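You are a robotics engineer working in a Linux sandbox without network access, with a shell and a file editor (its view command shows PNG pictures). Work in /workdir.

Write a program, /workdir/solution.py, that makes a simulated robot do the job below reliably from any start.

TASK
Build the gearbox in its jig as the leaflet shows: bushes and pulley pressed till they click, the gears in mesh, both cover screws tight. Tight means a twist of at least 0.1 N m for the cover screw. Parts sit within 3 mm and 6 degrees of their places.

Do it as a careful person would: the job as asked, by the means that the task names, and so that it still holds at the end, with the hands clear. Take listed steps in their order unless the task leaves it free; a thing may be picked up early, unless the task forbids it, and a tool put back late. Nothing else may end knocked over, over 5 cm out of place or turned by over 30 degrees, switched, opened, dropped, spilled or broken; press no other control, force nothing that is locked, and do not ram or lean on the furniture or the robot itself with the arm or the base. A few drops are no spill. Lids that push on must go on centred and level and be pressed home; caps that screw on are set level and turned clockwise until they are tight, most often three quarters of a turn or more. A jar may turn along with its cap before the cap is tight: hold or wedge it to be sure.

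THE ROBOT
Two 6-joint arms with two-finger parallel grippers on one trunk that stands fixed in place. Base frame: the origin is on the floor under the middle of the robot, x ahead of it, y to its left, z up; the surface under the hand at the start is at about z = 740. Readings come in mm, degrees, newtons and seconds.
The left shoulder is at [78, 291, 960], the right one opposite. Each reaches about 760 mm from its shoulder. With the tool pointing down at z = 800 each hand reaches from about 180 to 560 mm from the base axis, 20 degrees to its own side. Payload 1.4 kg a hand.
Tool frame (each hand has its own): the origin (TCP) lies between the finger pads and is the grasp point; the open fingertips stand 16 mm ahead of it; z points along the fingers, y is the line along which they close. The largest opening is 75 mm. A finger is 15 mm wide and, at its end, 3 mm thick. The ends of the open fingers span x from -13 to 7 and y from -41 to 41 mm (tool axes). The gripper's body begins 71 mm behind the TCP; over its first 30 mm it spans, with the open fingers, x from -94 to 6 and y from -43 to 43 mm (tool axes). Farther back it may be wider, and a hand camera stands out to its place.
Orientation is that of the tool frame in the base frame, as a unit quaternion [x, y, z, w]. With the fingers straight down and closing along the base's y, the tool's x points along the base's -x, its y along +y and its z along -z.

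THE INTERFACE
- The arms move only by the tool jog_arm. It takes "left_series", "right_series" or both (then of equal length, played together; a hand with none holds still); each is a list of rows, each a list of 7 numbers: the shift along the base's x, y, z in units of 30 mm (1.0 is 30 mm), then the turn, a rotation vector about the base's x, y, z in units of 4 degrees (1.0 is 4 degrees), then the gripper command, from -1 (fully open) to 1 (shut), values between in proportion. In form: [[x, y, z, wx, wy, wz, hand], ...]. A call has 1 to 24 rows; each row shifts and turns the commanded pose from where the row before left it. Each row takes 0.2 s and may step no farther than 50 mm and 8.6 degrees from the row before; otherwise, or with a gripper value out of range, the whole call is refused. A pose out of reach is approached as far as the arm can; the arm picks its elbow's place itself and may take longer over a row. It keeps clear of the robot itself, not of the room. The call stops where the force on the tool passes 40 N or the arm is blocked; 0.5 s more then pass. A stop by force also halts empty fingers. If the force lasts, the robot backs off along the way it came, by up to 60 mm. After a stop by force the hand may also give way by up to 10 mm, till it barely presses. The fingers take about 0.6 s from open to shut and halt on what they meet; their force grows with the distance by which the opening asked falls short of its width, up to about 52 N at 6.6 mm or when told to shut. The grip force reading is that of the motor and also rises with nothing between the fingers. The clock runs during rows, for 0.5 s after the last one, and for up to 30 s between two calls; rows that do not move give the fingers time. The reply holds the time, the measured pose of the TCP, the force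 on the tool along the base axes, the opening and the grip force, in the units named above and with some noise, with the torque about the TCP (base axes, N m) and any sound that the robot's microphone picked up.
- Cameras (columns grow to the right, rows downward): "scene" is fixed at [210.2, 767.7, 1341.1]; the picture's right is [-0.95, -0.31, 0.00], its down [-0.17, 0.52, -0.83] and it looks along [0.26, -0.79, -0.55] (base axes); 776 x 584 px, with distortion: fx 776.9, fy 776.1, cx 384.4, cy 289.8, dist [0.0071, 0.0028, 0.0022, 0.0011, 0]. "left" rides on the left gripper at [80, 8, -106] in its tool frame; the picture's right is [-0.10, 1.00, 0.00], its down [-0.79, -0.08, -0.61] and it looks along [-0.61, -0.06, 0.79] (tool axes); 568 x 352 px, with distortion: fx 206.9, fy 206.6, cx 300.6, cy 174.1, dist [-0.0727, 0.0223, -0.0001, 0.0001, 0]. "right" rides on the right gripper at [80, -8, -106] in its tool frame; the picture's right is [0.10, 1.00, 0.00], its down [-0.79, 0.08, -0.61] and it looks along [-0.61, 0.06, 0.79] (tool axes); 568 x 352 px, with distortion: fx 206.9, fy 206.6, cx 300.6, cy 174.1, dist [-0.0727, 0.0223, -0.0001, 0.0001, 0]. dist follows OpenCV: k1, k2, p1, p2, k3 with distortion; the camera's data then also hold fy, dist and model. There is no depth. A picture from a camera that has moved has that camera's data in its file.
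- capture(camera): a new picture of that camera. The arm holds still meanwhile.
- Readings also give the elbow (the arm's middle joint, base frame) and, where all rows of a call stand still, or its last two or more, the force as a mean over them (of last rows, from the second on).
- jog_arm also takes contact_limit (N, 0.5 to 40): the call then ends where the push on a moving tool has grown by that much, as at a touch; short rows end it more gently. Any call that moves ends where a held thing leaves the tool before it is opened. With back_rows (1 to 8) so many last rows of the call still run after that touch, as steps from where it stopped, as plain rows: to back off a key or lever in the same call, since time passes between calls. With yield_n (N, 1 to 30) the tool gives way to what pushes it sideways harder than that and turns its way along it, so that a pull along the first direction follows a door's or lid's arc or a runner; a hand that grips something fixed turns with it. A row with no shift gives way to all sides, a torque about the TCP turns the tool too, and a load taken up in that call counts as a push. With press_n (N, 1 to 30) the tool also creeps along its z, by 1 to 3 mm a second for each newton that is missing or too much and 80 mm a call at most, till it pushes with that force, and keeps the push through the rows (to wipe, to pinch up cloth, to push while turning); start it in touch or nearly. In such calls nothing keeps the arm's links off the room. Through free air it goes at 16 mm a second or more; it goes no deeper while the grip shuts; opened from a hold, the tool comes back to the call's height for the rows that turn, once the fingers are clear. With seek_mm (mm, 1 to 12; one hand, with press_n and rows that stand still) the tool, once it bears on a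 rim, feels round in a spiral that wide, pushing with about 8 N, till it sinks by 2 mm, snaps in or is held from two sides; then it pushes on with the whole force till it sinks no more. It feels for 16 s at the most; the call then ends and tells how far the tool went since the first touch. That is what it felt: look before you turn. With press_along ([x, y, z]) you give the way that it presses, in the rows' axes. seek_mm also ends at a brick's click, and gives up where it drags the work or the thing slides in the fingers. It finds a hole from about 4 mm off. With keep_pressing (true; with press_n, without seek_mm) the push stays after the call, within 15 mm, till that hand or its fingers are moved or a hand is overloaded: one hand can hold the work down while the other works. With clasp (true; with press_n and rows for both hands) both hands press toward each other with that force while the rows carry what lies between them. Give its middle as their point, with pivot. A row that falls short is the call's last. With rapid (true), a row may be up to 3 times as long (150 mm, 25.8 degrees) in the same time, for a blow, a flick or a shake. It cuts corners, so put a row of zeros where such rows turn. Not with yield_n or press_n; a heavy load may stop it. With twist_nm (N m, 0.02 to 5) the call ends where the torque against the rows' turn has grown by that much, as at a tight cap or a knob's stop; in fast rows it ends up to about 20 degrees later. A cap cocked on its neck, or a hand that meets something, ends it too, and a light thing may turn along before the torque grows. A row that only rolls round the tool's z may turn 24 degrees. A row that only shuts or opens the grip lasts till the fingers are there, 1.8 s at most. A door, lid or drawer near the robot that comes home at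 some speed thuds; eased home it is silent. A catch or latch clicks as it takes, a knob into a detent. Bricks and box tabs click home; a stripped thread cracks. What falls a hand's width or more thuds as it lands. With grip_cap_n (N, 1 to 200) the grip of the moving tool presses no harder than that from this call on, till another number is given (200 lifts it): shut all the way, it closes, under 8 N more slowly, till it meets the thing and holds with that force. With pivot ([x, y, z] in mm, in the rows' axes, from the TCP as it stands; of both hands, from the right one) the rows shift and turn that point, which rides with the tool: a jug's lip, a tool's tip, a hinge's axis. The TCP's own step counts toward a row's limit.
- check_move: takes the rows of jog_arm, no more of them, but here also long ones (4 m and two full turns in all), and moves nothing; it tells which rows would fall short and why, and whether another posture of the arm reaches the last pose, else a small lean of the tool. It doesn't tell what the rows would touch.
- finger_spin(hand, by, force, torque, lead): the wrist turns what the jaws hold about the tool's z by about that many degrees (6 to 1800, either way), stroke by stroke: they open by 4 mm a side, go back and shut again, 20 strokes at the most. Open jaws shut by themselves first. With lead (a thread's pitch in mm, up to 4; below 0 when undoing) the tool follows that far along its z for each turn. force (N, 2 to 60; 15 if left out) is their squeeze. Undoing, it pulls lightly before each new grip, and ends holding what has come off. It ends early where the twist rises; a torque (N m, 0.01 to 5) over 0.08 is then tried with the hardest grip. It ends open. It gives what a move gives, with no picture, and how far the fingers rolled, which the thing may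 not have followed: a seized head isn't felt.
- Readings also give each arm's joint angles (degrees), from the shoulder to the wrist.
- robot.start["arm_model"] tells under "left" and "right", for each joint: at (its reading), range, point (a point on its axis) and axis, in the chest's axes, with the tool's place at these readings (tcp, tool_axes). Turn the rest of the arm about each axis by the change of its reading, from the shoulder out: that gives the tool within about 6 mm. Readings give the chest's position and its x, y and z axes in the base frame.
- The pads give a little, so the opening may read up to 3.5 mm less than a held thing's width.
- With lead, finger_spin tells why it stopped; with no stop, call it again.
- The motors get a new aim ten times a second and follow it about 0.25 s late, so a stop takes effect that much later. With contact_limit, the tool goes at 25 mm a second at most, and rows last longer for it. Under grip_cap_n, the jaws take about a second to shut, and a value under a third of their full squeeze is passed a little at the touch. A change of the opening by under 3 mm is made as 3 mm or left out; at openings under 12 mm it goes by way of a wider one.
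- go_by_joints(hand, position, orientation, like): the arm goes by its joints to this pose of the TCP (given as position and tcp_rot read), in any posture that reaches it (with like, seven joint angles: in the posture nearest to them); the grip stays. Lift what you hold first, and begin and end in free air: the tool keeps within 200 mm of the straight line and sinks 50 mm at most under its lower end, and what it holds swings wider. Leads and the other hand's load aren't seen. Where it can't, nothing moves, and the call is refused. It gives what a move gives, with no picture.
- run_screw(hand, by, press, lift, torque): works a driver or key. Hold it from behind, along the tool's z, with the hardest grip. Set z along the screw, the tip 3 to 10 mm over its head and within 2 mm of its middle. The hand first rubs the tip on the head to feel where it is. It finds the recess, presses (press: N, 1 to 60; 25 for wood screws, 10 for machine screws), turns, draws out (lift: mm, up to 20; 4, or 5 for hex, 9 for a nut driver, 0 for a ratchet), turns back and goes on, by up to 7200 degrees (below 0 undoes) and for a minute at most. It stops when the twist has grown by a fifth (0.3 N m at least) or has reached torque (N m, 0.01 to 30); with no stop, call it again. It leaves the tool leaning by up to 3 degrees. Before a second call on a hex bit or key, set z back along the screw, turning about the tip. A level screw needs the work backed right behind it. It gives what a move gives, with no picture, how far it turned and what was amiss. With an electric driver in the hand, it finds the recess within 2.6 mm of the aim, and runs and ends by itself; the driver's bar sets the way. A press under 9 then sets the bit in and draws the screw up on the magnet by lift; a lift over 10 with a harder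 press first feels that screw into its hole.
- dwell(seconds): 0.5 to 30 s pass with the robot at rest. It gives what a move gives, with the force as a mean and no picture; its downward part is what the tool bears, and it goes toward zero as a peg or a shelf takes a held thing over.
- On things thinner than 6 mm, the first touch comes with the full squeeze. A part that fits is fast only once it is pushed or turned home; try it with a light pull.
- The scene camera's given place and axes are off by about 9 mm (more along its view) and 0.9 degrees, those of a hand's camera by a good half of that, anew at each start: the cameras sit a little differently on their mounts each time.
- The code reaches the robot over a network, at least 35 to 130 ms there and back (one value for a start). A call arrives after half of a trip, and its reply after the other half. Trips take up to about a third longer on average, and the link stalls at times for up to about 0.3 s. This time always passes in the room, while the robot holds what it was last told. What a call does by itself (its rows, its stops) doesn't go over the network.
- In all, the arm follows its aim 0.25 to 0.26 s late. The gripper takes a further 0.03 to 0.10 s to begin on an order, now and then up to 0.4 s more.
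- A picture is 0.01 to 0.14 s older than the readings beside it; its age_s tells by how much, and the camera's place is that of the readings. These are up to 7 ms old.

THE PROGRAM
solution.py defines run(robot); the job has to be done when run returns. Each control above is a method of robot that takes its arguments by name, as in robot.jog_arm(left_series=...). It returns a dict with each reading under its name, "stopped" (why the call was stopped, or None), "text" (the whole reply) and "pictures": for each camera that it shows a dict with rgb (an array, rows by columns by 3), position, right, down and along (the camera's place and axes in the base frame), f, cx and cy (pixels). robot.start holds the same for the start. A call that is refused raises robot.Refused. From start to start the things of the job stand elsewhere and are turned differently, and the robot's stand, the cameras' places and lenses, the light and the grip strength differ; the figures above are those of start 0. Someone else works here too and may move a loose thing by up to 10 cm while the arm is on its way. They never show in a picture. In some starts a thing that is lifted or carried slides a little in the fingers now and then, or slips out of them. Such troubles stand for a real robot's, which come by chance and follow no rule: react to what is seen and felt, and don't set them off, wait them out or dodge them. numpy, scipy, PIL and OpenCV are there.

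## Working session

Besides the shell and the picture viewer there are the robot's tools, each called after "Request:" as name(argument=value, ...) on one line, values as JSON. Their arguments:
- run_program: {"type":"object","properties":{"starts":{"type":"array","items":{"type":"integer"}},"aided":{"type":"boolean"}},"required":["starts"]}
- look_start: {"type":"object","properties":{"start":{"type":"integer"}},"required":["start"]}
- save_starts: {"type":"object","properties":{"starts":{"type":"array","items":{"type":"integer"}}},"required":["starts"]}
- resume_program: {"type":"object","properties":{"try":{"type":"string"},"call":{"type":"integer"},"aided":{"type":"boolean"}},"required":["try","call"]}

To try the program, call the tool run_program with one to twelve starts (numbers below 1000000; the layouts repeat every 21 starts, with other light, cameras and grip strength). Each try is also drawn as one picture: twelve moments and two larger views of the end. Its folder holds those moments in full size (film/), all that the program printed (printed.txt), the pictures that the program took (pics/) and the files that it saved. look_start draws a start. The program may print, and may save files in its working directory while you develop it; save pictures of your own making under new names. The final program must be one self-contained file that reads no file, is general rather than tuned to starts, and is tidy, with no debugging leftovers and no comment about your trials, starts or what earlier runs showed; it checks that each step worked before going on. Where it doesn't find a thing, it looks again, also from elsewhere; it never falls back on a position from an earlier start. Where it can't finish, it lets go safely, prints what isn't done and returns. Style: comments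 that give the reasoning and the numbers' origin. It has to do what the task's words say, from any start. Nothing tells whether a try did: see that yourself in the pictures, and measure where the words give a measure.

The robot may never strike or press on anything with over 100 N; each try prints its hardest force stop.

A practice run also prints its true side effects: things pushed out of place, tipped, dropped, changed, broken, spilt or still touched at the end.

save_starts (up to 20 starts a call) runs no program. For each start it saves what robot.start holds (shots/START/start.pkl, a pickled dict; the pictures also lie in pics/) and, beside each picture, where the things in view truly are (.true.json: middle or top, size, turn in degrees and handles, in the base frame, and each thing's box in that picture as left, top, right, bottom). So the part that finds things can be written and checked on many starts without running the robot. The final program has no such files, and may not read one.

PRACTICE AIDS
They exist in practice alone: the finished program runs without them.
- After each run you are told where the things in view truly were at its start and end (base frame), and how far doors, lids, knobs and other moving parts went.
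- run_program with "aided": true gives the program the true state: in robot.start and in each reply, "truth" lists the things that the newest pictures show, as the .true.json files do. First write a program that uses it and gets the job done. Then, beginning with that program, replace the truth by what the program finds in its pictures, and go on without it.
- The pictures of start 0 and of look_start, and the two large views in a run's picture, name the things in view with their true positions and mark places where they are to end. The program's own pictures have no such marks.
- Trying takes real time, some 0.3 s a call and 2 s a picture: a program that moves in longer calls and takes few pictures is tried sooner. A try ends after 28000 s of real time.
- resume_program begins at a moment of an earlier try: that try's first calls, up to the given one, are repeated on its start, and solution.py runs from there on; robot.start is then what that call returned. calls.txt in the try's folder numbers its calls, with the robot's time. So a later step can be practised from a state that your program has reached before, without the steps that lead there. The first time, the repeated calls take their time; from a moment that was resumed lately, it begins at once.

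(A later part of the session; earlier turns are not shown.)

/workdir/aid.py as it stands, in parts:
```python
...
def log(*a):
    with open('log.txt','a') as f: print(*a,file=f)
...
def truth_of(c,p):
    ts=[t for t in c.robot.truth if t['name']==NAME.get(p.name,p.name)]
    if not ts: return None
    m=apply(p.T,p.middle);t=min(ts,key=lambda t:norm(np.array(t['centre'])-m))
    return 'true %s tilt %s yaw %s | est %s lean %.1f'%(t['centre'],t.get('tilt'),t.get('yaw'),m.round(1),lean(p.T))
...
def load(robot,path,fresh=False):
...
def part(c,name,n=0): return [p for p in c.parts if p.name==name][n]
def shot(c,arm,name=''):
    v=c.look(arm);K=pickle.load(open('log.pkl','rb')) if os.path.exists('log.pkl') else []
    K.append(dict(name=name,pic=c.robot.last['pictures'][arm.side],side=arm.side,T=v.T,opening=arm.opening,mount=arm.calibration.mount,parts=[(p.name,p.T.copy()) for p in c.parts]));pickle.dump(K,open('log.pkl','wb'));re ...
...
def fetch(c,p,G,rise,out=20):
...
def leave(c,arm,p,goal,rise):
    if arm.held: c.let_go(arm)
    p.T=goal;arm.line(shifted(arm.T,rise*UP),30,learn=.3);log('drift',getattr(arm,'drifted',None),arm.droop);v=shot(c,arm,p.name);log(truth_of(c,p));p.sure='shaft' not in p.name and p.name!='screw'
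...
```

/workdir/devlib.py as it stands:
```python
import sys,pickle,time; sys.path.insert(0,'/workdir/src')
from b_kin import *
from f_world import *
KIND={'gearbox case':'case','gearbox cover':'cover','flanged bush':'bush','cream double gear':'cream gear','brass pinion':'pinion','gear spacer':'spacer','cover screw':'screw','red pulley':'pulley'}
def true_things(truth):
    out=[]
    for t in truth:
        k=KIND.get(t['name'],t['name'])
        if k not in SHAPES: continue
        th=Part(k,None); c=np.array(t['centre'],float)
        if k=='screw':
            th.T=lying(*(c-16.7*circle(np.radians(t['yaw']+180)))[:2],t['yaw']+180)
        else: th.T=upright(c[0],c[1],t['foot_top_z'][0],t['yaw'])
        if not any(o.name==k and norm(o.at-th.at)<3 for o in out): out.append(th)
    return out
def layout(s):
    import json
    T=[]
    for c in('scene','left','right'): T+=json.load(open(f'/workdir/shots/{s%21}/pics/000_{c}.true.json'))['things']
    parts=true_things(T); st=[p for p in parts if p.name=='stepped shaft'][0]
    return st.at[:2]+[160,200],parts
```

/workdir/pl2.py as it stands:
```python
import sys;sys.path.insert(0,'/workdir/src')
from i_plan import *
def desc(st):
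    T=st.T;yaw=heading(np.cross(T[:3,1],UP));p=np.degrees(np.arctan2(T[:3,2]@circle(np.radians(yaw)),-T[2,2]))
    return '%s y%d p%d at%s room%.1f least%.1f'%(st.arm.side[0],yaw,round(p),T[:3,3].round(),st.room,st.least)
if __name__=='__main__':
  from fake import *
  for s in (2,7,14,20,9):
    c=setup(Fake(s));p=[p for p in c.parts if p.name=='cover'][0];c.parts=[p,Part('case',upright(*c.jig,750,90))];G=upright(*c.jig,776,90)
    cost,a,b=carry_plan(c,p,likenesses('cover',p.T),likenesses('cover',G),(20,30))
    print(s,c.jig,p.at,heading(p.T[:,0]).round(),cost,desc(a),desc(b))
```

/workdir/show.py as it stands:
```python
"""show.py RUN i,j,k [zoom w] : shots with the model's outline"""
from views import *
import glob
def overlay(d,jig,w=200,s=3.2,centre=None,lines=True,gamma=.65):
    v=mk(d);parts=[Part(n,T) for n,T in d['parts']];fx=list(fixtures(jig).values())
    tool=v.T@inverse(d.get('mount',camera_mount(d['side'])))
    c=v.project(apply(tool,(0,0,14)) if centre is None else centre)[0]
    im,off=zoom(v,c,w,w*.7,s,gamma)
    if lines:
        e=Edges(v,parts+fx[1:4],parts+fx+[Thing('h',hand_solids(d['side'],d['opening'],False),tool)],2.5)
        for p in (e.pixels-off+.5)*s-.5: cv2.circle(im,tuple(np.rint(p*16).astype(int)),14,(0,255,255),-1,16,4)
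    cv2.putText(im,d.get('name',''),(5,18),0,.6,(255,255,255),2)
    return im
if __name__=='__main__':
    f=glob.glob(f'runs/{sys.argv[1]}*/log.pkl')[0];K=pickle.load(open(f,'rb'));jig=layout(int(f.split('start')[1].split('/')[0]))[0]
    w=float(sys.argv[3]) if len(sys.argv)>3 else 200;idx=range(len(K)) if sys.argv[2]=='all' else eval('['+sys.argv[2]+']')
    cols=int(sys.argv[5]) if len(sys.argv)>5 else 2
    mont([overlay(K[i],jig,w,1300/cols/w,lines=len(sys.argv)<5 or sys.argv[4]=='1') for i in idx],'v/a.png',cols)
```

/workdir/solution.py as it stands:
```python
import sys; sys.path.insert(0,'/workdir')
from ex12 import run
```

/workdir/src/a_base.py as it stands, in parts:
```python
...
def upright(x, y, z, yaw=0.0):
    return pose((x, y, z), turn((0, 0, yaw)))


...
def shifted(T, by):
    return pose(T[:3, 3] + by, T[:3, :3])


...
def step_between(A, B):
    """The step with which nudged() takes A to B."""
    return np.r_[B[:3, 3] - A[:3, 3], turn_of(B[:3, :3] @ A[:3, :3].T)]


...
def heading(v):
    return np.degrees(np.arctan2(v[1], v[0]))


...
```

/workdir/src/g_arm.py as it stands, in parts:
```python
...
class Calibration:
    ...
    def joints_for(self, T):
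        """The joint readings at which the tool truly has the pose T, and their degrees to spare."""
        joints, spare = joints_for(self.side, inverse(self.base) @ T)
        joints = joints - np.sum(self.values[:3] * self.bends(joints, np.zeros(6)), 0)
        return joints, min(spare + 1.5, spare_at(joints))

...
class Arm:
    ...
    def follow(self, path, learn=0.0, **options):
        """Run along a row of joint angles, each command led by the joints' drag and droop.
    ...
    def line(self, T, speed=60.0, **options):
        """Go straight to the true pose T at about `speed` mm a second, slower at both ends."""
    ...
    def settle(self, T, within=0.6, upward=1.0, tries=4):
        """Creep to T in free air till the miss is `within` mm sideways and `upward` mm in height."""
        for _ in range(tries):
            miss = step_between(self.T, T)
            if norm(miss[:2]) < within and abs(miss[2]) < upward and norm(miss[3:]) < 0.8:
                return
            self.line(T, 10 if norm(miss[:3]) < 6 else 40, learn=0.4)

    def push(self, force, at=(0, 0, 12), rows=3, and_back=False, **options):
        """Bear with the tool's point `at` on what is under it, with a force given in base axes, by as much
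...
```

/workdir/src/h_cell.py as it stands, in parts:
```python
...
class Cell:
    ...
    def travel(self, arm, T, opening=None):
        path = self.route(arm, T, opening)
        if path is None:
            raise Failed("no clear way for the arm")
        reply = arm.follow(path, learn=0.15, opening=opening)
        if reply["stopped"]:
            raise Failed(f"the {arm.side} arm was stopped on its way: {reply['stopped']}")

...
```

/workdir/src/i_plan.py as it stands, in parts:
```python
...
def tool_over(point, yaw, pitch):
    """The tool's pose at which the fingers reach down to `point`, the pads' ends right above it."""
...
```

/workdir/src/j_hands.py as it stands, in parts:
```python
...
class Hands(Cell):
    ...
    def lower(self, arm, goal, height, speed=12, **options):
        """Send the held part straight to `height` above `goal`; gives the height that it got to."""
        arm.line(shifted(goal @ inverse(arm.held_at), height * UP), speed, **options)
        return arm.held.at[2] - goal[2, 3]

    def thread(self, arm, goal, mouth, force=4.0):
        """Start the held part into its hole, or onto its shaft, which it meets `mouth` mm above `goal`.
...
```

```bash
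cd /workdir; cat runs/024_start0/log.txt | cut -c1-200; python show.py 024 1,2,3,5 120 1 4
```

```text
===== screw l y-20 p15 at[468. 128. 758.] room6.2 least0.2 l y0 p15 at[360. 175. 758.] room6.2 least0.3 False
locate 492 [-0.05 -0.12  0.51 -0.08 -0.07  0.06] 0.8255813953488372 [ 2.78  1.41  0.    0.    0.   -2.63]
locate 471 [-0.23  0.05  0.64 -0.07 -0.06  0.09] 0.7329545454545454 [ 0.23 -0.11  0.    0.    0.    0.11]
at grasp [0.41 0.28 0.42 0.09 0.14 0.06]
opening 9.3 9.6 458 [-0.14  0.31  0.06 -0.05 -0.09  0.18] [-0.63 -0.2  -0.33  0.18  0.12  0.14]
lifted [-0.24  0.7  -0.03  0.08  0.1   0.21] [ 0.03 -0.18 -0.04  0.36  0.04  0.13]
in hand screw 0.59 [-0.51 -0.5  -0.5  -0.01  0.2  -0.16] cam 513 [ 0.07  0.36  0.27  0.   -0.05  0.17]
true [458.0, 133.0, 764.0] tilt 84 yaw 92.0 | est [459.4 132.4 764.5] lean 85.0
in hand screw 0.61 [ 0.11 -0.56 -0.04 -0.02  0.09 -0.22] cam 386 [-0.96 -0.42 -0.14 -0.04  0.02 -0.06]
in hand screw 0.4 [ 0.29 -0.24  0.16 -0.01  0.04 -0.1 ] cam 379 [-0.66  0.01  0.27 -0.02  0.   -0.08]
hover [0.28 0.24 0.1  0.18 0.   0.16]
drift None [ 0.19 -0.04 -0.15  0.13 -0.05 -0.06]
true [346.0, 175.0, 744.0] tilt 84 yaw 113.0 | est [346.6 175.  743.7] lean 85.0
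===== screw l y0 p-25 at[363. 175. 758.] room5.8 least0.6 l y-19 p60 at[528. 109. 820.] room12.9 least0.3 True
locate 239 [ 0.22  0.11 -0.11 -0.02 -0.03  0.04] 0.825 [-0.73 -1.21  0.   -0.    0.    3.63]
locate 203 [-0.15 -0.28 -0.3   0.04  0.02 -0.16] 0.8081395348837209 [ 0.02  0.32  0.    0.    0.   -0.6 ]
at grasp [-0.26 -0.81 -0.44  0.06 -0.07 -0.19]
opening 9.3 9.6 189 [ 0.16  0.18 -0.1  -0.01 -0.07  0.04] [-0.11 -1.02  0.13  0.03 -0.11  0.2 ]
lifted [ 0.06  0.   -0.54  0.15  0.01  0.08] [-0.12 -0.03 -0.29  0.45  0.05  0.2 ]
in hand screw 0.55 [ 0.25 -0.48  0.11  0.07  0.03 -0.06] cam 255 [ 0.46  0.2  -0.01 -0.02 -0.07  0.1 ]
true [346.0, 176.0, 764.0] tilt 84 yaw 114.0 | est [346.1 175.7 764.2] lean 84.9
in hand screw 0.41 [ 0.35 -0.41  0.1   0.08  0.05 -0.09] cam 512 [ 0.54 -0.08  0.8  -0.03 -0.19  0.08]
true [539.0, 105.0, 823.0] tilt 3 yaw 142.0 | est [538.8 105.1 823.3] lean 0.1
in hand screw 0.52 [ 0.34 -0.42  0.14  0.09  0.04 -0.1 ] cam 539 [ 0.14 -0.31  0.26 -0.01 -0.15 -0.02]
hover [-0.09  0.33 -0.1   0.08  0.02 -0.01]
try 0 [0. 0.] 7.574751789303832 [-0.65  0.57  7.57] [-0.3  0.1 -0.2]
-0.5305548222331709 [ 0.3 -0.7  0.3]
drift None [-0.16 -0.09 -0.32  0.39  0.1   0.17]
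true [540.0, 105.0, 792.0] tilt 0 yaw 179.0 | est [540.  105.  792.6] lean 0.0
true [541.0, 39.0, 787.0] tilt 0 yaw -90.0 | est [540.   40.  787.5] lean 0.0
STATE screw_in call 123
[32, 36, 41, 45, 48, 51, 53, 54, 54, 54, 53, 51, 49, 46, 42, 38, 33]
0 [-1.2   0.73 -0.95] 9.6 [-1.3   1.47 -3.75  0.32  0.1   0.1 ] 0.0 0.05 -0.01 [-4.3  1.5  0.6] true [540.0, 105.0, 792.0] tilt 0 yaw 61.0 
1 [ 0.47 -1.43  0.46] 9.6 [-1.41  0.3  -2.12  0.36 -0.37  0.18] -0.01 0.04 0.02 [0.4 0.7 0.1] true [540.0, 105.0, 791.0] tilt 0 yaw -60.0 
2 [-0.31  1.08  0.33] 9.6 [-0.94 -0.64 -1.1   0.48  0.36 -0.06] -0.02 0.08 -0.04 [-6.   1.4  0.5] true [540.0, 105.0, 791.0] tilt 0 yaw 178.0 
3 [ 1.12 -0.86  0.46] 9.6 [-0.28  0.64 -1.41  0.15  0.26  0.06] 0.02 0.04 0.01 [-6.4  0.3  0.2] true [540.0, 105.0, 791.0] tilt 0 yaw 59.0 
4 [ 0.61 -0.72  0.55] 9.6 [-0.24 -0.14 -0.94  0.23  0.29 -0.12] 0.03 0.05 -0.02 [-3.5  0.9 -0.2] 
5 [ 1.83 -0.93  0.06] 9.6 [ 0.18  0.14 -1.28  0.14  0.36 -0.13] -0.04 0.06 0.05 [-6.8  1.6  0.8] 
6 [ 1.25 -0.12  0.35] 9.6 [-0.04  0.27 -2.2   0.49  0.28  0.13] -0.03 0.07 0.07 [ 3.8 -0.9 -0.7] true [540.0, 105.0, 790.0] tilt 0 yaw 59.0 
7 [ 0.67 -0.26 -2.48] 9.6 [ 0.22  0.38 -2.86  0.4   0.22  0.23] -0.03 0.07 -0.01 [-1.3  1.  -0.3] 
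8 [ 1.69 -0.89  0.18] 9.6 [ 0.23 -0.03 -1.55  0.23  0.37  0.2 ] 0.04 0.03 0.0 [-2.9  1.   0.1] 
9 [ 3.41 -1.21 -1.6 ] 9.9 [-0.04 -2.53 -2.8   0.17  0.35 -0.29] 0.03 0.05 0.03 [-5.9  0.8 -0.5] true [540.0, 105.0, 789.0] tilt 0 yaw 56.0 
10 [ 1.3  -0.87  1.43] 9.6 [-0.07 -0.2  -2.41  0.41  0.37  0.12] -0.01 0.02 0.03 [-3.7  0.2  0.9] 
11 [ 0.64 -0.42 -0.79] 9.6 [ 0.26 -0.15 -1.81  0.53  0.64  0.05] 0.0 0.06 0.03 [-4.3  0.9  0.6] 
12 [ 2.58 -1.95 -0.8 ] 9.9 [-0.14 -1.76 -2.33  0.17  0.52 -0.25] 0.01 0.05 0.03 [-5.5  0.4  0.4] true [540.0, 105.0, 788.0] tilt 0 yaw 57.0 
13 [ 4.36 -1.52 -0.76] 9.6 [ 0.76 -1.53 -1.39  0.21  0.75 -0.13] 0.04 0.06 0.03 [-4.6  0.4  0.3] 
  !! jog_arm 127 ['stopped in row 8 (left hand): the force on the tool passed its limit at 40 N (the readings are from after the stop); the commanded pose is now the measured one'] stopped in row 8 (l
14 [ 5.04 -1.73 -0.6 ] 8.4 [ 2.31 -2.21 -0.15  0.04 -1.06 85.49] 0.03 0.03 0.02 [ 2.  -1.1  1.1] 
15 [ 0.03 -0.39 -0.45] 9.6 [ 0.13  0.91 -0.77  0.45  0.59  0.23] -0.01 0.02 0.0 [-2.5  1.  -0.6] true [540.0, 105.0, 787.0] tilt 0 yaw 133.0 
16 [ 1.33 -1.3  -0.63] 9.6 [ 0.08 -1.31 -0.58  0.16  0.51 -0.25] -0.01 0.11 0.01 [-0.1 -1.5  0.3] 
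  !! jog_arm 144 ['stopped in row 11 (left hand): the held thing left the tool; the commanded pose is now the measured one'] stopped in row 11 (left hand): the held thing left the tool; the commanded 
17 [ 1.44 -0.71  1.55] 9.3 [ 2.18 -5.13  3.69 -0.82 -0.51 47.46] 0.03 -0.01 -0.03 [-0.5  0.6  0.6] 
  !! jog_arm 149 ['stopped in row 14 (left hand): the held thing left the tool; the commanded pose is now the measured one'] stopped in row 14 (left hand): the held thing left the tool; the commanded 
18 [-0.42  0.66  0.6 ] 9.6 [ 2.87 -5.74  2.75 -1.04 -0.66 26.05] 0.02 0.0 0.03 [ 0.6 -0.2  0.3] true [540.0, 105.0, 786.0] tilt 0 yaw 6.0 
19 [-1.05  1.41  0.94] 9.3 [-0.49  1.51 -0.17  0.72  0.24  0.46] -0.02 0.08 0.01 [-3.   1.5  0.1] 
  !! jog_arm 160 ['stopped in row 12 (left hand): the held thing left the tool; the commanded pose is now the measured one'] stopped in row 12 (left hand): the held thing left the tool; the commanded 
20 [-1.25  0.68  0.84] 9.3 [ 1.92 -4.15  3.48 -1.06 -0.6  42.74] 0.0 0.01 0.0 [ 0.  -0.1  0.3] 
21 [-0.66 -0.66 -0.09] 9.6 [-0.73  1.05 -0.7   0.8   0.35  0.44] -0.05 0.06 0.0 [-6.   1.9 -0.1] true [540.0, 105.0, 786.0] tilt 0 yaw 5.0 
  !! jog_arm 171 ['stopped in row 12 (left hand): the held thing left the tool; the commanded pose is now the measured one'] stopped in row 12 (left hand): the held thing left the tool; the commanded 
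22 [-0.38  0.23  0.96] 9.3 [ 2.38 -3.74  3.19 -0.46 -0.13 41.34] -0.01 0.05 0.01 [ 0.3 -0.7  0.9] 
23 [ 0.09 -0.3   0.85] 9.3 [-0.9   1.04 -0.53  0.4   0.26  0.38] -0.03 0.08 0.02 [-4.1  0.7 -0.6] true [540.0, 105.0, 786.0] tilt 0 yaw 4.0 
24 [-0.31 -0.92  0.06] 9.3 [-1.1   1.08 -0.84  0.83  0.21  0.47] -0.04 0.07 0.03 [-6.1  1.9 -0.4] true [540.0, 105.0, 786.0] tilt 0 yaw 4.0 
25 [ 0.11 -1.17  0.67] 9.3 [-0.6   0.57 -0.28  0.59  0.13  0.49] -0.03 0.05 0.04 [-2.2  1.8  0.3] true [540.0, 105.0, 786.0] tilt 0 yaw 4.0 
26 [-0.08 -1.94 -0.26] 9.3 [-1.04 -0.09 -0.57  0.91  0.43  0.34] -0.06 0.08 0.0 [-5.8  1.1 -0.5] true [540.0, 105.0, 786.0] tilt 0 yaw 4.0 
27 [ 2.17 -3.1   5.41] 0.0 [ 0.64 -2.66  2.11  0.04 -0.1  -0.05] 0.05 0.05 0.01 [-5.7  1.3  1. ] true [540.0, 105.0, 786.0] tilt 0 yaw 4.0 
28 [ 2.37 -3.46  3.24] 0.0 [ 1.64 -5.49  3.27 -0.58 -0.86 -0.39] 0.02 0.03 -0.01 [ 2.3 -1.4  0.9] true [540.0, 105.0, 786.0] tilt 0 yaw 4.0 
29 [ 3.76 -2.9   4.12] 0.0 [ 0.65 -5.19  2.79 -0.36 -0.43 -0.31] 0.0 0.04 0.05 [-3.   0.7  0. ] true [540.0, 105.0, 786.0] tilt 0 yaw 4.0 
30 [ 2.91 -4.06  4.38] 0.3 [ 2.76 -5.51  3.12 -0.51 -0.55 -0.12] 0.03 0.06 0.03 [ 4.1 -1.1  1.1] true [540.0, 105.0, 786.0] tilt 0 yaw 4.0 
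31 [ 0.09 -2.06  0.4 ] 9.3 [-0.88  0.39 -0.69  0.73  0.41  0.27] -0.05 0.03 0.04 [-3.6  0.9  0.3] true [540.0, 105.0, 786.0] tilt 0 yaw 3.0 
  !! jog_arm 230 ['stopped in row 14 (left hand): the held thing left the tool; the commanded pose is now the measured one'] stopped in row 14 (left hand): the held thing left the tool; the commanded 
32 [ 0.74 -0.91  1.08] 9.3 [ 2.44 -6.11  2.03 -0.8  -1.05 29.14] -0.05 -0.01 -0.02 [-0.1  1.1  0.1] true [540.0, 105.0, 786.0] tilt 0 yaw 4.0 
  !! jog_arm 236 ['stopped in row 9 (left hand): the held thing left the tool; the commanded pose is now the measured one'] stopped in row 9 (left hand): the held thing left the tool; the commanded po
33 [ 0.76 -0.18  1.37] 9.0 [ 4.2  -2.23  1.87 -0.68 -0.76 65.89] 0.0 0.07 0.01 [-2.1  0.1  0.7] true [540.0, 105.0, 786.0] tilt 0 yaw 4.0 
34 [ 0.31 -1.54  2.61] 0.0 [ 0.72 -1.12  1.74  0.01 -0.08  0.04] 0.02 0.03 0.03 [-5.7  2.5  1.8] true [540.0, 105.0, 786.0] tilt 0 yaw 4.0 
  !! jog_arm 249 ['stopped in row 12 (left hand): the held thing left the tool; the commanded pose is now the measured one'] stopped in row 12 (left hand): the held thing left the tool; the commanded 
35 [ 1.28 -1.23  3.1 ] 9.3 [ 1.04 -5.95  2.31 -0.59 -0.21 42.44] -0.06 0.06 0.01 [ 1.8 -0.6 -0.1] true [540.0, 105.0, 786.0] tilt 0 yaw 4.0 
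true [540.0, 105.0, 786.0] tilt 0 yaw 4.0 | est [540.  105.  792.6] lean 0.0 true [541.0, 40.0, 787.0] tilt 0 yaw -90.0 | est [540.   40.  787.5] lean 0.0
```

View /workdir/v/a.png

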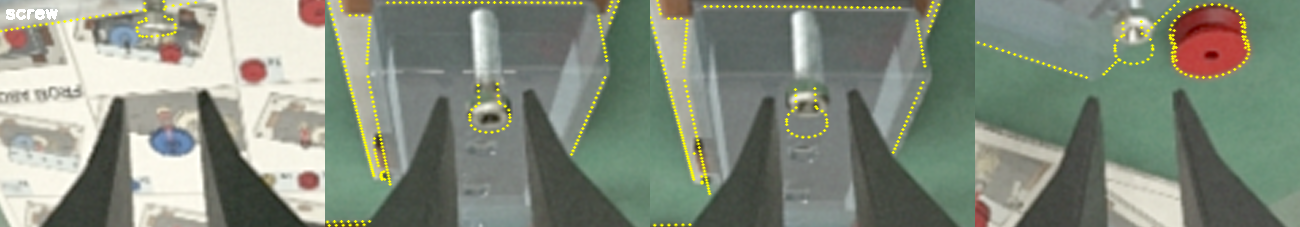

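```bash
cd /workdir
cat > ex13.py <<'E'
from aid import *
def run(robot):
    c=load(robot,'/workdir/runs/024_start0/state_screw_in.pkl');arm=c.arms['left'];p=part(c,'screw',0)
    S=p.at*[1,1,0];y0=heading(S-BASES[arm.side]);pitch=25
    yaws=np.linspace(y0+60,y0-60,17);at=lambda h,y:tool_over(S+(799+h)*UP,y,pitch)
    c.travel(arm,at(20,yaws[0]),18);shot(c,arm);log(truth_of(c,p));drop=6.2;tests=[.1,.15,.2,.25,.3,.4,.5,.7,.15,.2]
    for k in range(30):
        h=max(drop-.8,.6)
        arm.line(at(h+2,yaws[0]),20,learn=.3);arm.settle(at(h+1.5,yaws[0]),1,1);arm.line(at(h,yaws[0]),8);miss=step_between(at(h,yaws[0]),arm.T)[:3]
        arm.jog([],0,rest=5,grip_cap_n=200);o=arm.opening;g=arm.reply['left_grasp_force'];y=arm.T.copy();tw=tests[0]
        r=arm.follow([arm.calibration.joints_for(at(h-(1 if k<3 else .3),y))[0] for y in yaws],twist_nm=tw);e=step_between(at(h,yaws[-1]),arm.T);t1=arm.torque.copy();f=arm.force.copy()
        done=-step_between(y,arm.T)[5];drop-=done/360
        if r['stopped'] and drop<1: tests.pop(0)
        arm.jog([],18,rest=3)
        tr=''
        if k%4==0 or k>14: shot(c,arm,str(k));tr=truth_of(c,p).split('|')[0]
        log(k,tw,miss,o,g,e,t1[2],f,'%.0f %.1f'%(done,drop),tr)
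        if not tests: break
        now=yaws[0]-done
        arm.line(shifted(arm.T,2*UP),20)
        arm.follow([arm.calibration.joints_for(at(h+2.5,y))[0] for y in np.linspace(now,yaws[0],int(done/7.5)+2)],learn=.2)
    arm.line(shifted(arm.T,20*UP));shot(c,arm);log(truth_of(c,p),truth_of(c,part(c,'cover')))
E
sed -i 's/from ex[0-9]* import/from ex13 import/' solution.py
```

```text
(no output)
```

Request:
resume_program(try="024_start0", call=123, aided=true)

```text
start 0: the program ran to its end; ended at 716 s after 282 calls; force stops 0; side effects: none; picture: runs/025_start0/film.png
truly, at the start (base frame, mm): gearbox case middle [391.0, 157.0, 753.0], turned -94.0 degrees; stepped shaft middle [380.0, -160.0, 774.0], turned -90.0 degrees; short shaft middle [415.0, -160.0, 767.0], turned -90.0 degrees; black shaft middle [450.0, -160.0, 777.0], turned -90.0 degrees; brass pinion middle [394.0, -211.0, 753.0], turned 7.0 degrees; cream double gear middle [415.0, 25.0, 753.0], turned 174.0 degrees; gear spacer middle [403.0, -34.0, 744.0], turned 98.0 degrees; blue gear middle [612.0, -216.0, 748.0], turned -130.0 degrees; gearbox cover middle [556.0, 287.0, 751.0], turned 40.0 degrees; flanged bush middle [338.0, -68.0, 747.0], turned -143.0 degrees; flanged bush middle [347.0, 279.0, 747.0], turned 52.0 degrees; flanged bush middle [534.0, -105.0, 747.0], turned -109.0 degrees; cover screw middle [457.0, 132.0, 744.0], turned 156.0 degrees; cover screw middle [626.0, 36.0, 744.0], turned -154.0 degrees; red pulley middle [584.0, 177.0, 747.0], turned 82.0 degrees; long socket screw middle [384.0, -272.0, 806.0], turned -90.0 degrees
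truly, at the end (base frame, mm): gearbox case middle [540.0, 40.0, 763.0], turned -90.0 degrees; stepped shaft middle [380.0, -160.0, 774.0], turned -90.0 degrees; short shaft middle [415.0, -160.0, 767.0], turned -90.0 degrees; black shaft middle [450.0, -160.0, 777.0], turned -90.0 degrees; brass pinion middle [394.0, -211.0, 753.0], turned 7.0 degrees; cream double gear middle [415.0, 25.0, 753.0], turned 174.0 degrees; gear spacer middle [403.0, -34.0, 744.0], turned 98.0 degrees; blue gear middle [612.0, -216.0, 748.0], turned -130.0 degrees; gearbox cover middle [553.0, -70.0, 774.0], turned -96.0 degrees; flanged bush middle [338.0, -68.0, 747.0], turned -143.0 degrees; flanged bush middle [347.0, 279.0, 747.0], turned 52.0 degrees; flanged bush middle [534.0, -105.0, 747.0], turned -109.0 degrees; cover screw middle [385.0, 162.0, 744.0], turned 75.0 degrees; cover screw middle [626.0, 36.0, 744.0], turned -154.0 degrees; red pulley middle [584.0, 177.0, 747.0], turned 82.0 degrees; red cross screwdriver middle [599.0, -110.0, 797.0], turned -90.0 degrees
```

```bash
cd /workdir && cat runs/025_start0/log.txt | cut -c1-230
```

```text
true [626.0, 36.0, 744.0] tilt 84 yaw -154.0 | est [540.  105.  792.6] lean 0.0
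0 0.1 [ 0.19  0.36 -1.38] 0.0 40.4 [-2.1  -1.21 -1.79  0.48  0.98  0.15] 0.03 [-2.2  0.   0. ] 120 5.9 true [626.0, 36.0, 744.0] tilt 84 yaw -154.0 
1 0.1 [-0.07  0.13  0.46] 0.0 40.8 [-0.29 -1.12 -0.5   0.38  1.05  0.13] 0.05 [ 3.9 -1.4 -0.1] 120 5.5 
2 0.1 [-0.43  1.08  1.51] 0.0 39.8 [ 0.22 -0.72 -1.59  0.62  1.28 -0.  ] 0.07 [-4.7  1.9  0.7] 120 5.2 
3 0.1 [-0.85 -0.23 -0.38] 0.0 39.7 [-1.32 -0.31 -0.15  0.38  0.79 -0.31] -0.02 [ 0.3 -0.4  0.1] 120 4.9 
4 0.1 [ 0.65 -0.56  1.88] 0.0 40.0 [-0.41 -0.24 -0.78  0.38  1.05  0.13] 0.06 [-6.1  1.5 -0.3] 120 4.5 true [626.0, 36.0, 744.0] tilt 84 yaw -154.0 
5 0.1 [0.06 0.64 1.24] 0.0 40.4 [-0.79 -1.15  0.8   0.37  1.21  0.09] 0.03 [-5.4  1.5 -0.4] 120 4.2 
6 0.1 [-0.46 -0.08  0.01] 0.0 40.4 [-1.22 -0.67  0.7   0.2   1.05  0.21] 0.05 [-3.8  1.5 -0.6] 120 3.9 
7 0.1 [0.22 0.58 0.47] 0.0 39.6 [-0.23  0.88  0.94  0.29  1.    0.3 ] 0.04 [-6.5  0.6 -0.9] 120 3.5 
8 0.1 [-0.26 -0.11  2.27] 0.0 39.6 [-1.31 -1.77  0.41  0.57  0.78 -0.4 ] 0.01 [-5.6  0.9 -0.2] 120 3.2 true [626.0, 36.0, 744.0] tilt 84 yaw -154.0 
9 0.1 [ 0.75 -0.11  0.48] 0.0 40.3 [-0.15 -0.56  2.19  0.41  0.54  0.05] 0.05 [-3.8  0.3 -0.7] 120 2.9 
10 0.1 [-0.44  0.02 -1.8 ] 0.0 39.9 [ 0.37 -1.53  0.43  0.33  0.65  0.2 ] 0.01 [-1.8 -0.2 -0.4] 120 2.5 
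11 0.1 [-0.16 -0.21 -1.3 ] 0.0 40.1 [-0.64 -1.52  0.79  0.24  0.69  0.02] 0.04 [-1.7  0.9  0.2] 120 2.2 
12 0.1 [ 0.27 -0.46  0.41] 0.0 40.2 [ 1.19 -1.16  1.09  0.3   0.93 -0.02] 0.05 [ 3.5 -2.   0.9] 120 1.9 true [626.0, 36.0, 744.0] tilt 84 yaw -154.0 
13 0.1 [-0.11  0.51  0.02] 0.0 39.7 [-1.25 -0.29  0.09  0.22  1.07  0.27] -0.01 [-2.8  1.7  0.3] 120 1.5 
14 0.1 [-1.44  1.14 -2.14] 0.0 40.2 [-1.34 -0.77  0.64  0.29  1.08 -0.06] 0.04 [-3.6  0.2 -0.9] 120 1.2 
15 0.1 [-0.45  1.14 -1.87] 0.0 39.6 [-0.45 -0.56  0.08  0.47  0.81  0.16] 0.07 [-1.3  0.3 -0.5] 120 0.9 true [626.0, 36.0, 744.0] tilt 84 yaw -154.0 
16 0.1 [ 0.02  0.31 -1.12] 0.0 40.3 [-0.62 -1.74  0.05  0.56  1.03  0.03] 0.03 [-4.8  1.8 -0.5] 120 0.5 true [626.0, 36.0, 744.0] tilt 84 yaw -154.0 
17 0.1 [ 0.8  -1.11  1.4 ] 0.0 40.1 [ 0.25 -0.98 -0.03  0.56  0.76  0.33] -0.01 [-4.5  0.6 -0.3] 120 0.2 true [626.0, 36.0, 744.0] tilt 84 yaw -154.0 
18 0.1 [-1.02  0.71  0.29] 0.0 40.0 [-0.85 -0.19  0.22  0.46  0.8   0.15] 0.06 [-2.3 -0.1  1.1] 120 -0.1 true [626.0, 36.0, 744.0] tilt 84 yaw -154.0 
19 0.1 [-0.7   0.53 -1.22] 0.0 40.6 [-0.22 -1.37 -0.09  0.47  0.8   0.15] 0.03 [-5.   0.8  0. ] 120 -0.5 true [626.0, 36.0, 744.0] tilt 84 yaw -154.0 
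20 0.1 [-0.51  0.69  0.52] 0.0 39.8 [-1.02 -0.85  0.5   0.56  0.67 -0.15] 0.03 [ 5.9 -1.3  0. ] 120 -0.8 true [626.0, 36.0, 744.0] tilt 84 yaw -154.0 
21 0.1 [ 2.48 -0.58  1.22] 0.0 40.3 [-0.46 -1.12 -0.37  0.43  0.6   0.03] 0.04 [ 1.4 -1.5  0.1] 120 -1.1 true [626.0, 36.0, 744.0] tilt 84 yaw -154.0 
22 0.1 [-0.35 -0.46  0.61] 0.0 40.1 [-1.22 -0.89 -1.28  0.42  0.68 -0.09] 0.0 [-5.3  1.1 -0.4] 120 -1.5 true [626.0, 36.0, 744.0] tilt 84 yaw -154.0 
23 0.1 [-1.27  0.91 -1.63] 0.0 40.4 [ 0.14 -0.82  0.53  0.51  0.24 -0.17] 0.04 [ 0.3  0.7 -0.1] 120 -1.8 true [626.0, 36.0, 744.0] tilt 84 yaw -154.0 
24 0.1 [-0.01 -0.29  1.1 ] 0.0 40.0 [ 0.87 -0.85  0.79  0.56  0.56  0.18] 0.04 [-7.1  1.7  0.3] 120 -2.1 true [626.0, 36.0, 744.0] tilt 84 yaw -154.0 
25 0.1 [ 0.19  0.16 -0.87] 0.0 40.2 [-1.07 -1.38 -1.79  0.49  0.57 -0.15] 0.05 [-6.   2.2  0. ] 120 -2.5 true [626.0, 36.0, 744.0] tilt 84 yaw -154.0 
26 0.1 [0.12 0.01 0.34] 0.0 39.8 [-1.79 -1.12 -0.12  0.61  0.44  0.05] 0.03 [-2.2  0.6 -0.1] 120 -2.8 true [626.0, 36.0, 744.0] tilt 84 yaw -154.0 
27 0.1 [-0.48 -0.04  2.13] 0.0 40.4 [-1.3  -1.47 -0.33  0.74  0.35 -0.11] -0.04 [-6.2  2.   0.8] 120 -3.1 true [626.0, 36.0, 744.0] tilt 84 yaw -154.0 
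28 0.1 [-0.55 -0.22 -0.56] 0.0 39.7 [-0.17 -1.15 -0.17  0.4   0.56  0.17] 0.04 [ 1.   0.1 -0.2] 120 -3.5 true [626.0, 36.0, 744.0] tilt 84 yaw -154.0 
29 0.1 [-0.7  -0.48  0.66] 0.0 40.1 [ 1.25 -1.16  0.88  0.58  0.36 -0.04] 0.04 [ 0.  -1.1  0.8] 120 -3.8 true [626.0, 36.0, 744.0] tilt 84 yaw -154.0 
true [626.0, 36.0, 744.0] tilt 84 yaw -154.0 | est [540.  105.  792.6] lean 0.0 true [553.0, -70.0, 774.0] tilt 18 yaw -96.0 | est [540.   40.  787.5] lean 0.0
```

```bash
cd /workdir
cat > ex13.py <<'E'
from aid import *
def run(robot):
    c=load(robot,'/workdir/runs/022_start0/state_cover.pkl');part(c,'cover').sure=False
    p=part(c,'screw',0);p.sightings=[]
    arm,G=fetch(c,p,upright(c.jig[0],c.jig[1]+65,786),22);log(truth_of(c,p))
    g=c.thread(arm,G,13,2);log(c.lower(arm,g,0),arm.force)
    leave(c,arm,p,shifted(G,-10*UP),20);log(truth_of(c,part(c,'cover')))
    S=p.at*[1,1,0];y0=heading(S-BASES[arm.side]);pitch=25
    yaws=np.linspace(y0+60,y0-60,17);at=lambda h,y:tool_over(S+(799+h)*UP,y,pitch)
    c.travel(arm,at(20,yaws[0]),18);shot(c,arm);log(truth_of(c,p));drop=6.2;tests=[.1,.1,.15,.2,.25,.3,.4,.5,.7,.15,.2];fails=0
    for k in range(34):
        h=max(drop-1,.3)
        arm.line(at(h+2,yaws[0]),20,learn=.3);arm.settle(at(h+1.5,yaws[0]),1,1.5,2);arm.line(at(h,yaws[0]),8);miss=step_between(at(h,yaws[0]),arm.T)[:3]
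        if drop<2: arm.push(-1.5*UP,rows=2)
        miss2=step_between(at(h,yaws[0]),arm.T)[:3]
        arm.jog([],0,rest=5,grip_cap_n=200);o=arm.opening;g=arm.reply['left_grasp_force'];y=arm.T.copy();tw=tests[0]
        r=arm.follow([arm.calibration.joints_for(at(h-(1 if k<3 else .3),y))[0] for y in yaws],twist_nm=tw);e=step_between(at(h,yaws[-1]),arm.T);t1=arm.torque.copy();f=arm.force.copy()
        done=-step_between(y,arm.T)[5];drop=max(0,drop-done/360)
        if r['stopped'] and drop<1 or k>24: tests.pop(0)
        arm.jog([],18,rest=3)
        tr=''
        if k%4==0 or k>14: shot(c,arm,str(k));tr=truth_of(c,p).split('|')[0]
        log(k,tw,miss,miss2,o,g,e,t1[2],f,'%.0f %.1f'%(done,drop),tr)
        if not tests: break
        now=yaws[0]-done
        arm.line(shifted(arm.T,3*UP),20)
        arm.follow([arm.calibration.joints_for(at(h+3.5,y))[0] for y in np.linspace(now,yaws[0],int(abs(done)/7.5)+2)],learn=.2)
    arm.line(shifted(arm.T,20*UP));shot(c,arm);log(truth_of(c,p),truth_of(c,part(c,'cover')))
E
```

```text
(no output)
```

Request:
resume_program(try="022_start0", call=78, aided=true)

```text
start 0: the program ran to its end; ended at 789 s after 362 calls; force stops 0; side effects: none; picture: runs/026_start0/film.png
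truly, at the start (base frame, mm): gearbox case middle [391.0, 157.0, 753.0], turned -94.0 degrees; stepped shaft middle [380.0, -160.0, 774.0], turned -90.0 degrees; short shaft middle [415.0, -160.0, 767.0], turned -90.0 degrees; black shaft middle [450.0, -160.0, 777.0], turned -90.0 degrees; brass pinion middle [394.0, -211.0, 753.0], turned 7.0 degrees; cream double gear middle [415.0, 25.0, 753.0], turned 174.0 degrees; gear spacer middle [403.0, -34.0, 744.0], turned 98.0 degrees; blue gear middle [612.0, -216.0, 748.0], turned -130.0 degrees; gearbox cover middle [556.0, 287.0, 751.0], turned 40.0 degrees; flanged bush middle [338.0, -68.0, 747.0], turned -143.0 degrees; flanged bush middle [347.0, 279.0, 747.0], turned 52.0 degrees; flanged bush middle [534.0, -105.0, 747.0], turned -109.0 degrees; cover screw middle [457.0, 132.0, 744.0], turned 156.0 degrees; cover screw middle [626.0, 36.0, 744.0], turned -154.0 degrees; red pulley middle [584.0, 177.0, 747.0], turned 82.0 degrees; long socket screw middle [384.0, -272.0, 806.0], turned -90.0 degrees
truly, at the end (base frame, mm): gearbox case middle [540.0, 40.0, 763.0], turned -90.0 degrees; stepped shaft middle [380.0, -160.0, 774.0], turned -90.0 degrees; short shaft middle [415.0, -160.0, 767.0], turned -90.0 degrees; black shaft middle [450.0, -160.0, 777.0], turned -90.0 degrees; brass pinion middle [394.0, -211.0, 753.0], turned 7.0 degrees; cream double gear middle [415.0, 25.0, 753.0], turned 174.0 degrees; gear spacer middle [403.0, -34.0, 744.0], turned 98.0 degrees; blue gear middle [612.0, -216.0, 748.0], turned -130.0 degrees; gearbox cover middle [446.0, 80.0, 763.0], turned -79.0 degrees; flanged bush middle [338.0, -68.0, 747.0], turned -143.0 degrees; flanged bush middle [347.0, 279.0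, 747.0], turned 52.0 degrees; flanged bush middle [534.0, -105.0, 747.0], turned -109.0 degrees; cover screw middle [431.0, 142.0, 757.0], turned 79.0 degrees; cover screw middle [626.0, 36.0, 744.0], turned -154.0 degrees; red pulley middle [584.0, 177.0, 747.0], turned 82.0 degrees; red cross screwdriver middle [599.0, -110.0, 797.0], turned -90.0 degrees
```

```bash
cd /workdir && grep -v '^locate\|^lifted\|^opening\|^in hand' runs/026_start0/log.txt | cut -c1-250
```

```text
===== screw l y-20 p15 at[468. 128. 758.] room6.2 least0.2 l y0 p15 at[360. 175. 758.] room6.2 least0.3 False
at grasp [-0.17 -0.32  0.14  0.1  -0.18  0.11]
true [456.0, 134.0, 762.0] tilt 84 yaw 89.0 | est [457.2 133.  762.7] lean 85.6
hover [ 0.27 -0.34  0.9   0.01  0.02  0.03]
drift None [-0.05 -0.12 -0.42  0.41  0.16  0.23]
true [346.0, 174.0, 744.0] tilt 84 yaw 112.0 | est [346.6 175.  743.7] lean 85.0
===== screw l y0 p-25 at[363. 175. 758.] room5.8 least0.6 l y-19 p60 at[528. 109. 820.] room12.9 least0.3 True
at grasp [-0.68 -0.15  0.26  0.13 -0.02  0.03]
true [348.0, 173.0, 764.0] tilt 84 yaw 113.0 | est [347.7 172.8 763.4] lean 84.8
true [540.0, 108.0, 825.0] tilt 1 yaw 146.0 | est [539.9 107.4 824.7] lean 0.3
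hover [-0.09 -1.23  0.39  0.03 -0.   -0.12]
try 0 [0. 0.] 11.43304035289691 [-8.98  4.53 -5.16] [-1.6  1.1  0.9]
-2.013295378478915 [-1.2 -0.4  0.9]
drift None [-0.06 -0.25 -0.26  0.4   0.17  0.12]
true [533.0, 108.0, 793.0] tilt 0 yaw 143.0 | est [540.  105.  792.6] lean 0.0
true [536.0, 44.0, 787.0] tilt 0 yaw -86.0 | est [540.   40.  787.5] lean 0.0
true [533.0, 108.0, 793.0] tilt 0 yaw 143.0 | est [540.  105.  792.6] lean 0.0
0 0.1 [2.01 1.05 3.93] [2.01 1.05 3.93] 0.0 35.7 [-3.   -1.43 -3.01 -0.3   0.45 -0.06] 0.03 [-1.8  0.1 -1.4] 120 5.9 true [529.0, 112.0, 793.0] tilt 6 yaw 108.0 
1 0.1 [ 0.57  1.11 -0.96] [ 0.57  1.11 -0.96] 0.0 39.7 [-2.94 -0.88 -2.48 -0.14  0.45 -0.07] 0.04 [-6.3  1.5 -1.6] 120 5.5 
2 0.1 [-0.44  0.83 -2.22] [-0.44  0.83 -2.22] 0.0 40.6 [-0.97 -1.12 -1.15 -0.08  0.55  0.07] 0.01 [-3.   0.2  0. ] 120 5.2 
3 0.1 [0.89 0.12 0.42] [0.89 0.12 0.42] 0.0 40.0 [ 0.06 -1.21  0.37 -0.29  0.1  -0.17] 0.04 [-0.6 -0.4  0.6] 120 4.9 
4 0.1 [-0.87  0.23 -0.78] [-0.87  0.23 -0.78] 0.0 40.7 [-2.35 -0.66 -1.94  0.13  0.21 -0.11] 0.0 [-2.8  0.8  0.2] 120 4.5 true [521.0, 111.0, 793.0] tilt 5 yaw 94.0 
5 0.1 [ 0.05 -0.01  0.  ] [ 0.05 -0.01  0.  ] 0.0 39.9 [-1.94 -0.72 -1.66  0.2   0.63 -0.12] 0.05 [-5.8  1.1  0.1] 120 4.2 
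6 0.1 [-0.15 -0.25 -2.32] [-0.15 -0.25 -2.32] 0.0 40.6 [-0.98 -0.27 -0.77  0.16  0.61 -0.04] 0.0 [-6.   1.6 -0.5] 120 3.9 
7 0.1 [0.14 0.84 0.15] [0.14 0.84 0.15] 0.0 40.3 [-0.75 -2.4  -0.94  0.18  0.6  -0.04] 0.02 [-6.   2.3 -0.7] 120 3.5 
8 0.1 [-0.68 -0.32  0.28] [-0.68 -0.32  0.28] 0.0 40.0 [ 0.07 -1.23 -1.51  0.01  0.49  0.08] 0.06 [-1.   0.   0.6] 120 3.2 true [521.0, 112.0, 792.0] tilt 0 yaw 94.0 
9 0.1 [-1.02 -0.11 -1.36] [-1.02 -0.11 -1.36] 0.0 39.8 [ 0.66 -1.25  0.57  0.03  0.3   0.02] 0.03 [ 2.9 -0.3 -0.2] 120 2.9 
10 0.1 [ 0.2  -0.51 -1.5 ] [ 0.2  -0.51 -1.5 ] 0.0 40.1 [ 0.29 -1.19 -0.05  0.    0.35 -0.33] 0.03 [-3.3  0.4 -0.1] 120 2.5 
11 0.1 [0.98 0.86 0.61] [0.98 0.86 0.61] 0.0 39.9 [-0.36 -1.41 -1.21  0.06  0.2   0.21] 0.01 [ 0.2 -0.6 -0.5] 120 2.2 
12 0.1 [ 0.42  0.4  -0.21] [ 0.42  0.4  -0.21] 0.0 40.0 [-0.76 -0.35 -0.56  0.19  0.55  0.3 ] 0.05 [-3.5  0.1 -0.4] 120 1.9 true [520.0, 113.0, 792.0] tilt 5 yaw 90.0 
13 0.1 [-0.05  0.34  0.2 ] [-0.3   0.56 -0.89] 0.0 40.2 [ 1.92 -2.26  0.29  0.19  0.25 -0.15] 0.04 [ 6.  -2.  -0.6] 120 1.5 
14 0.1 [-0.05  0.64  0.22] [-0.61  0.82 -0.51] 0.0 40.0 [-0.89 -0.3  -0.63 -0.13  0.31  0.01] 0.03 [-5.9  2.   0.1] 120 1.2 
15 0.1 [0.22 0.51 0.23] [0.41 0.17 0.05] 0.0 39.9 [-0.47 -0.61  0.13 -0.16  0.52  0.22] 0.08 [-4.8  0.5  0.1] 120 0.9 true [514.0, 119.0, 786.0] tilt 0 yaw 87.0 
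16 0.1 [0.16 0.81 0.04] [ 0.27  0.28 -0.03] 0.0 40.3 [-0.24 -0.03 -1.26  0.09  0.62  0.27] 0.01 [-3.9  1.  -0.1] 120 0.5 true [431.0, 142.0, 757.0] tilt 154 yaw 79.0 
17 0.1 [0.87 0.25 2.23] [-3.51  0.81 -3.61] 0.0 39.9 [-0.55 -0.92 -0.93 -0.06  0.27  0.25] 0.05 [ 0.8 -0.2  0.1] 120 0.2 true [431.0, 142.0, 757.0] tilt 154 yaw 79.0 
18 0.1 [-1.51  0.35 -1.21] [-3.99  1.43 -6.24] 0.0 39.9 [-1.56 -0.33 -1.14  0.18  0.5   0.12] 0.05 [-6.7  1.  -0.2] 120 0.0 true [431.0, 142.0, 757.0] tilt 154 yaw 79.0 
19 0.1 [0.35 0.33 0.29] [-4.83  1.73 -6.75] 0.0 39.7 [-0.57 -1.35  0.01 -0.24  0.39  0.06] 0.03 [-5.4  1.2 -1.1] 120 0.0 true [431.0, 142.0, 757.0] tilt 154 yaw 79.0 
20 0.1 [0.33 0.19 0.37] [-4.26  1.39 -3.77] 0.0 40.6 [-2.15 -1.53  0.08  0.01  0.47  0.04] 0.04 [-5.1  1.1 -0.3] 120 0.0 true [431.0, 142.0, 757.0] tilt 154 yaw 79.0 
21 0.1 [ 0.27 -0.04  1.18] [-2.61  1.06 -2.97] 0.0 40.1 [-0.36 -1.95  0.1  -0.04  0.25  0.15] 0.04 [-3.2 -0.4  0.1] 120 0.0 true [431.0, 142.0, 757.0] tilt 154 yaw 79.0 
22 0.1 [-0.21 -0.02  0.18] [-4.56  1.79 -7.12] 0.0 40.3 [-0.05 -1.26 -0.16 -0.14  0.16  0.09] 0.01 [ 1.4 -1.3  0.2] 120 0.0 true [431.0, 142.0, 757.0] tilt 154 yaw 79.0 
23 0.1 [-0.27 -0.3   0.1 ] [-3.42  0.27 -4.04] 0.0 40.4 [-0.96 -2.43 -0.37  0.04  0.33  0.13] 0.05 [-5.7  1.8  0.6] 120 0.0 true [431.0, 142.0, 757.0] tilt 154 yaw 79.0 
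24 0.1 [ 0.72 -0.01  1.18] [-2.18  0.9  -3.86] 0.0 39.8 [-2.08 -0.9   0.05  0.02  0.18  0.24] 0.02 [-3.5  0.1 -1.2] 120 0.0 true [431.0, 142.0, 757.0] tilt 154 yaw 79.0 
25 0.1 [-0.16  0.23  0.58] [-5.48  2.77 -5.29] 0.0 39.8 [-0.12 -1.62 -0.25  0.09  0.52 -0.  ] 0.04 [ 0.  -0.3  1.6] 120 0.0 true [431.0, 142.0, 757.0] tilt 154 yaw 79.0 
26 0.1 [ 1.17 -0.07  0.12] [-1.3   0.96 -5.44] 0.0 40.0 [-1.44 -1.57 -1.74  0.09  0.56  0.08] 0.02 [-3.8  0.8 -0.5] 120 0.0 true [431.0, 142.0, 757.0] tilt 154 yaw 79.0 
27 0.15 [0.38 1.01 0.83] [-1.94  1.17 -2.4 ] 0.0 40.2 [-0.83 -1.39 -1.53  0.09  0.36 -0.04] 0.07 [-6.5  1.4  0.4] 120 0.0 true [431.0, 142.0, 757.0] tilt 154 yaw 79.0 
28 0.2 [-0.07 -0.14 -0.14] [-1.88  0.42 -2.58] 0.0 40.3 [-0.21 -2.37  0.07  0.26  0.3  -0.37] -0.03 [-2.4  0.6 -0.3] 120 0.0 true [431.0, 142.0, 757.0] tilt 154 yaw 79.0 
29 0.25 [ 0.62 -0.15  0.78] [-3.82  2.13 -6.54] 0.0 40.4 [-0.64 -1.99 -0.33  0.28  0.39  0.02] 0.02 [-4.8  1.2  0.5] 120 0.0 true [431.0, 142.0, 757.0] tilt 154 yaw 79.0 
30 0.3 [ 0.3  -0.28  1.9 ] [-5.23  1.59 -6.36] 0.0 39.9 [-1.32 -1.86 -0.76  0.35  0.45 -0.15] 0.03 [-5.7  1.9 -0.2] 120 0.0 true [431.0, 142.0, 757.0] tilt 154 yaw 79.0 
31 0.4 [-0.46  0.72  0.14] [-4.38  1.89 -5.87] 0.0 40.0 [-0.84 -0.74 -0.26  0.09  0.44  0.26] 0.02 [-5.1  0.7 -0.2] 120 0.0 true [431.0, 142.0, 757.0] tilt 154 yaw 79.0 
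32 0.5 [ 0.56 -0.04 -0.01] [-2.81  0.72 -3.39] 0.0 39.9 [-0.21 -1.84  0.22  0.28  0.19 -0.11] -0.01 [ 0.2 -0.7  0.2] 120 0.0 true [431.0, 142.0, 757.0] tilt 154 yaw 79.0 
33 0.7 [ 0.29  0.58 -0.67] [-4.34  2.41 -7.  ] 0.0 40.1 [-0.36 -1.83 -0.72  0.26  0.21 -0.03] 0.05 [-2.7  1.4 -0.6] 120 0.0 true [431.0, 142.0, 757.0] tilt 154 yaw 79.0 
true [431.0, 142.0, 757.0] tilt 154 yaw 79.0 | est [540.  105.  792.6] lean 0.0 true [446.0, 80.0, 763.0] tilt 153 yaw -79.0 | est [540.   40.  787.5] lean 0.0
```

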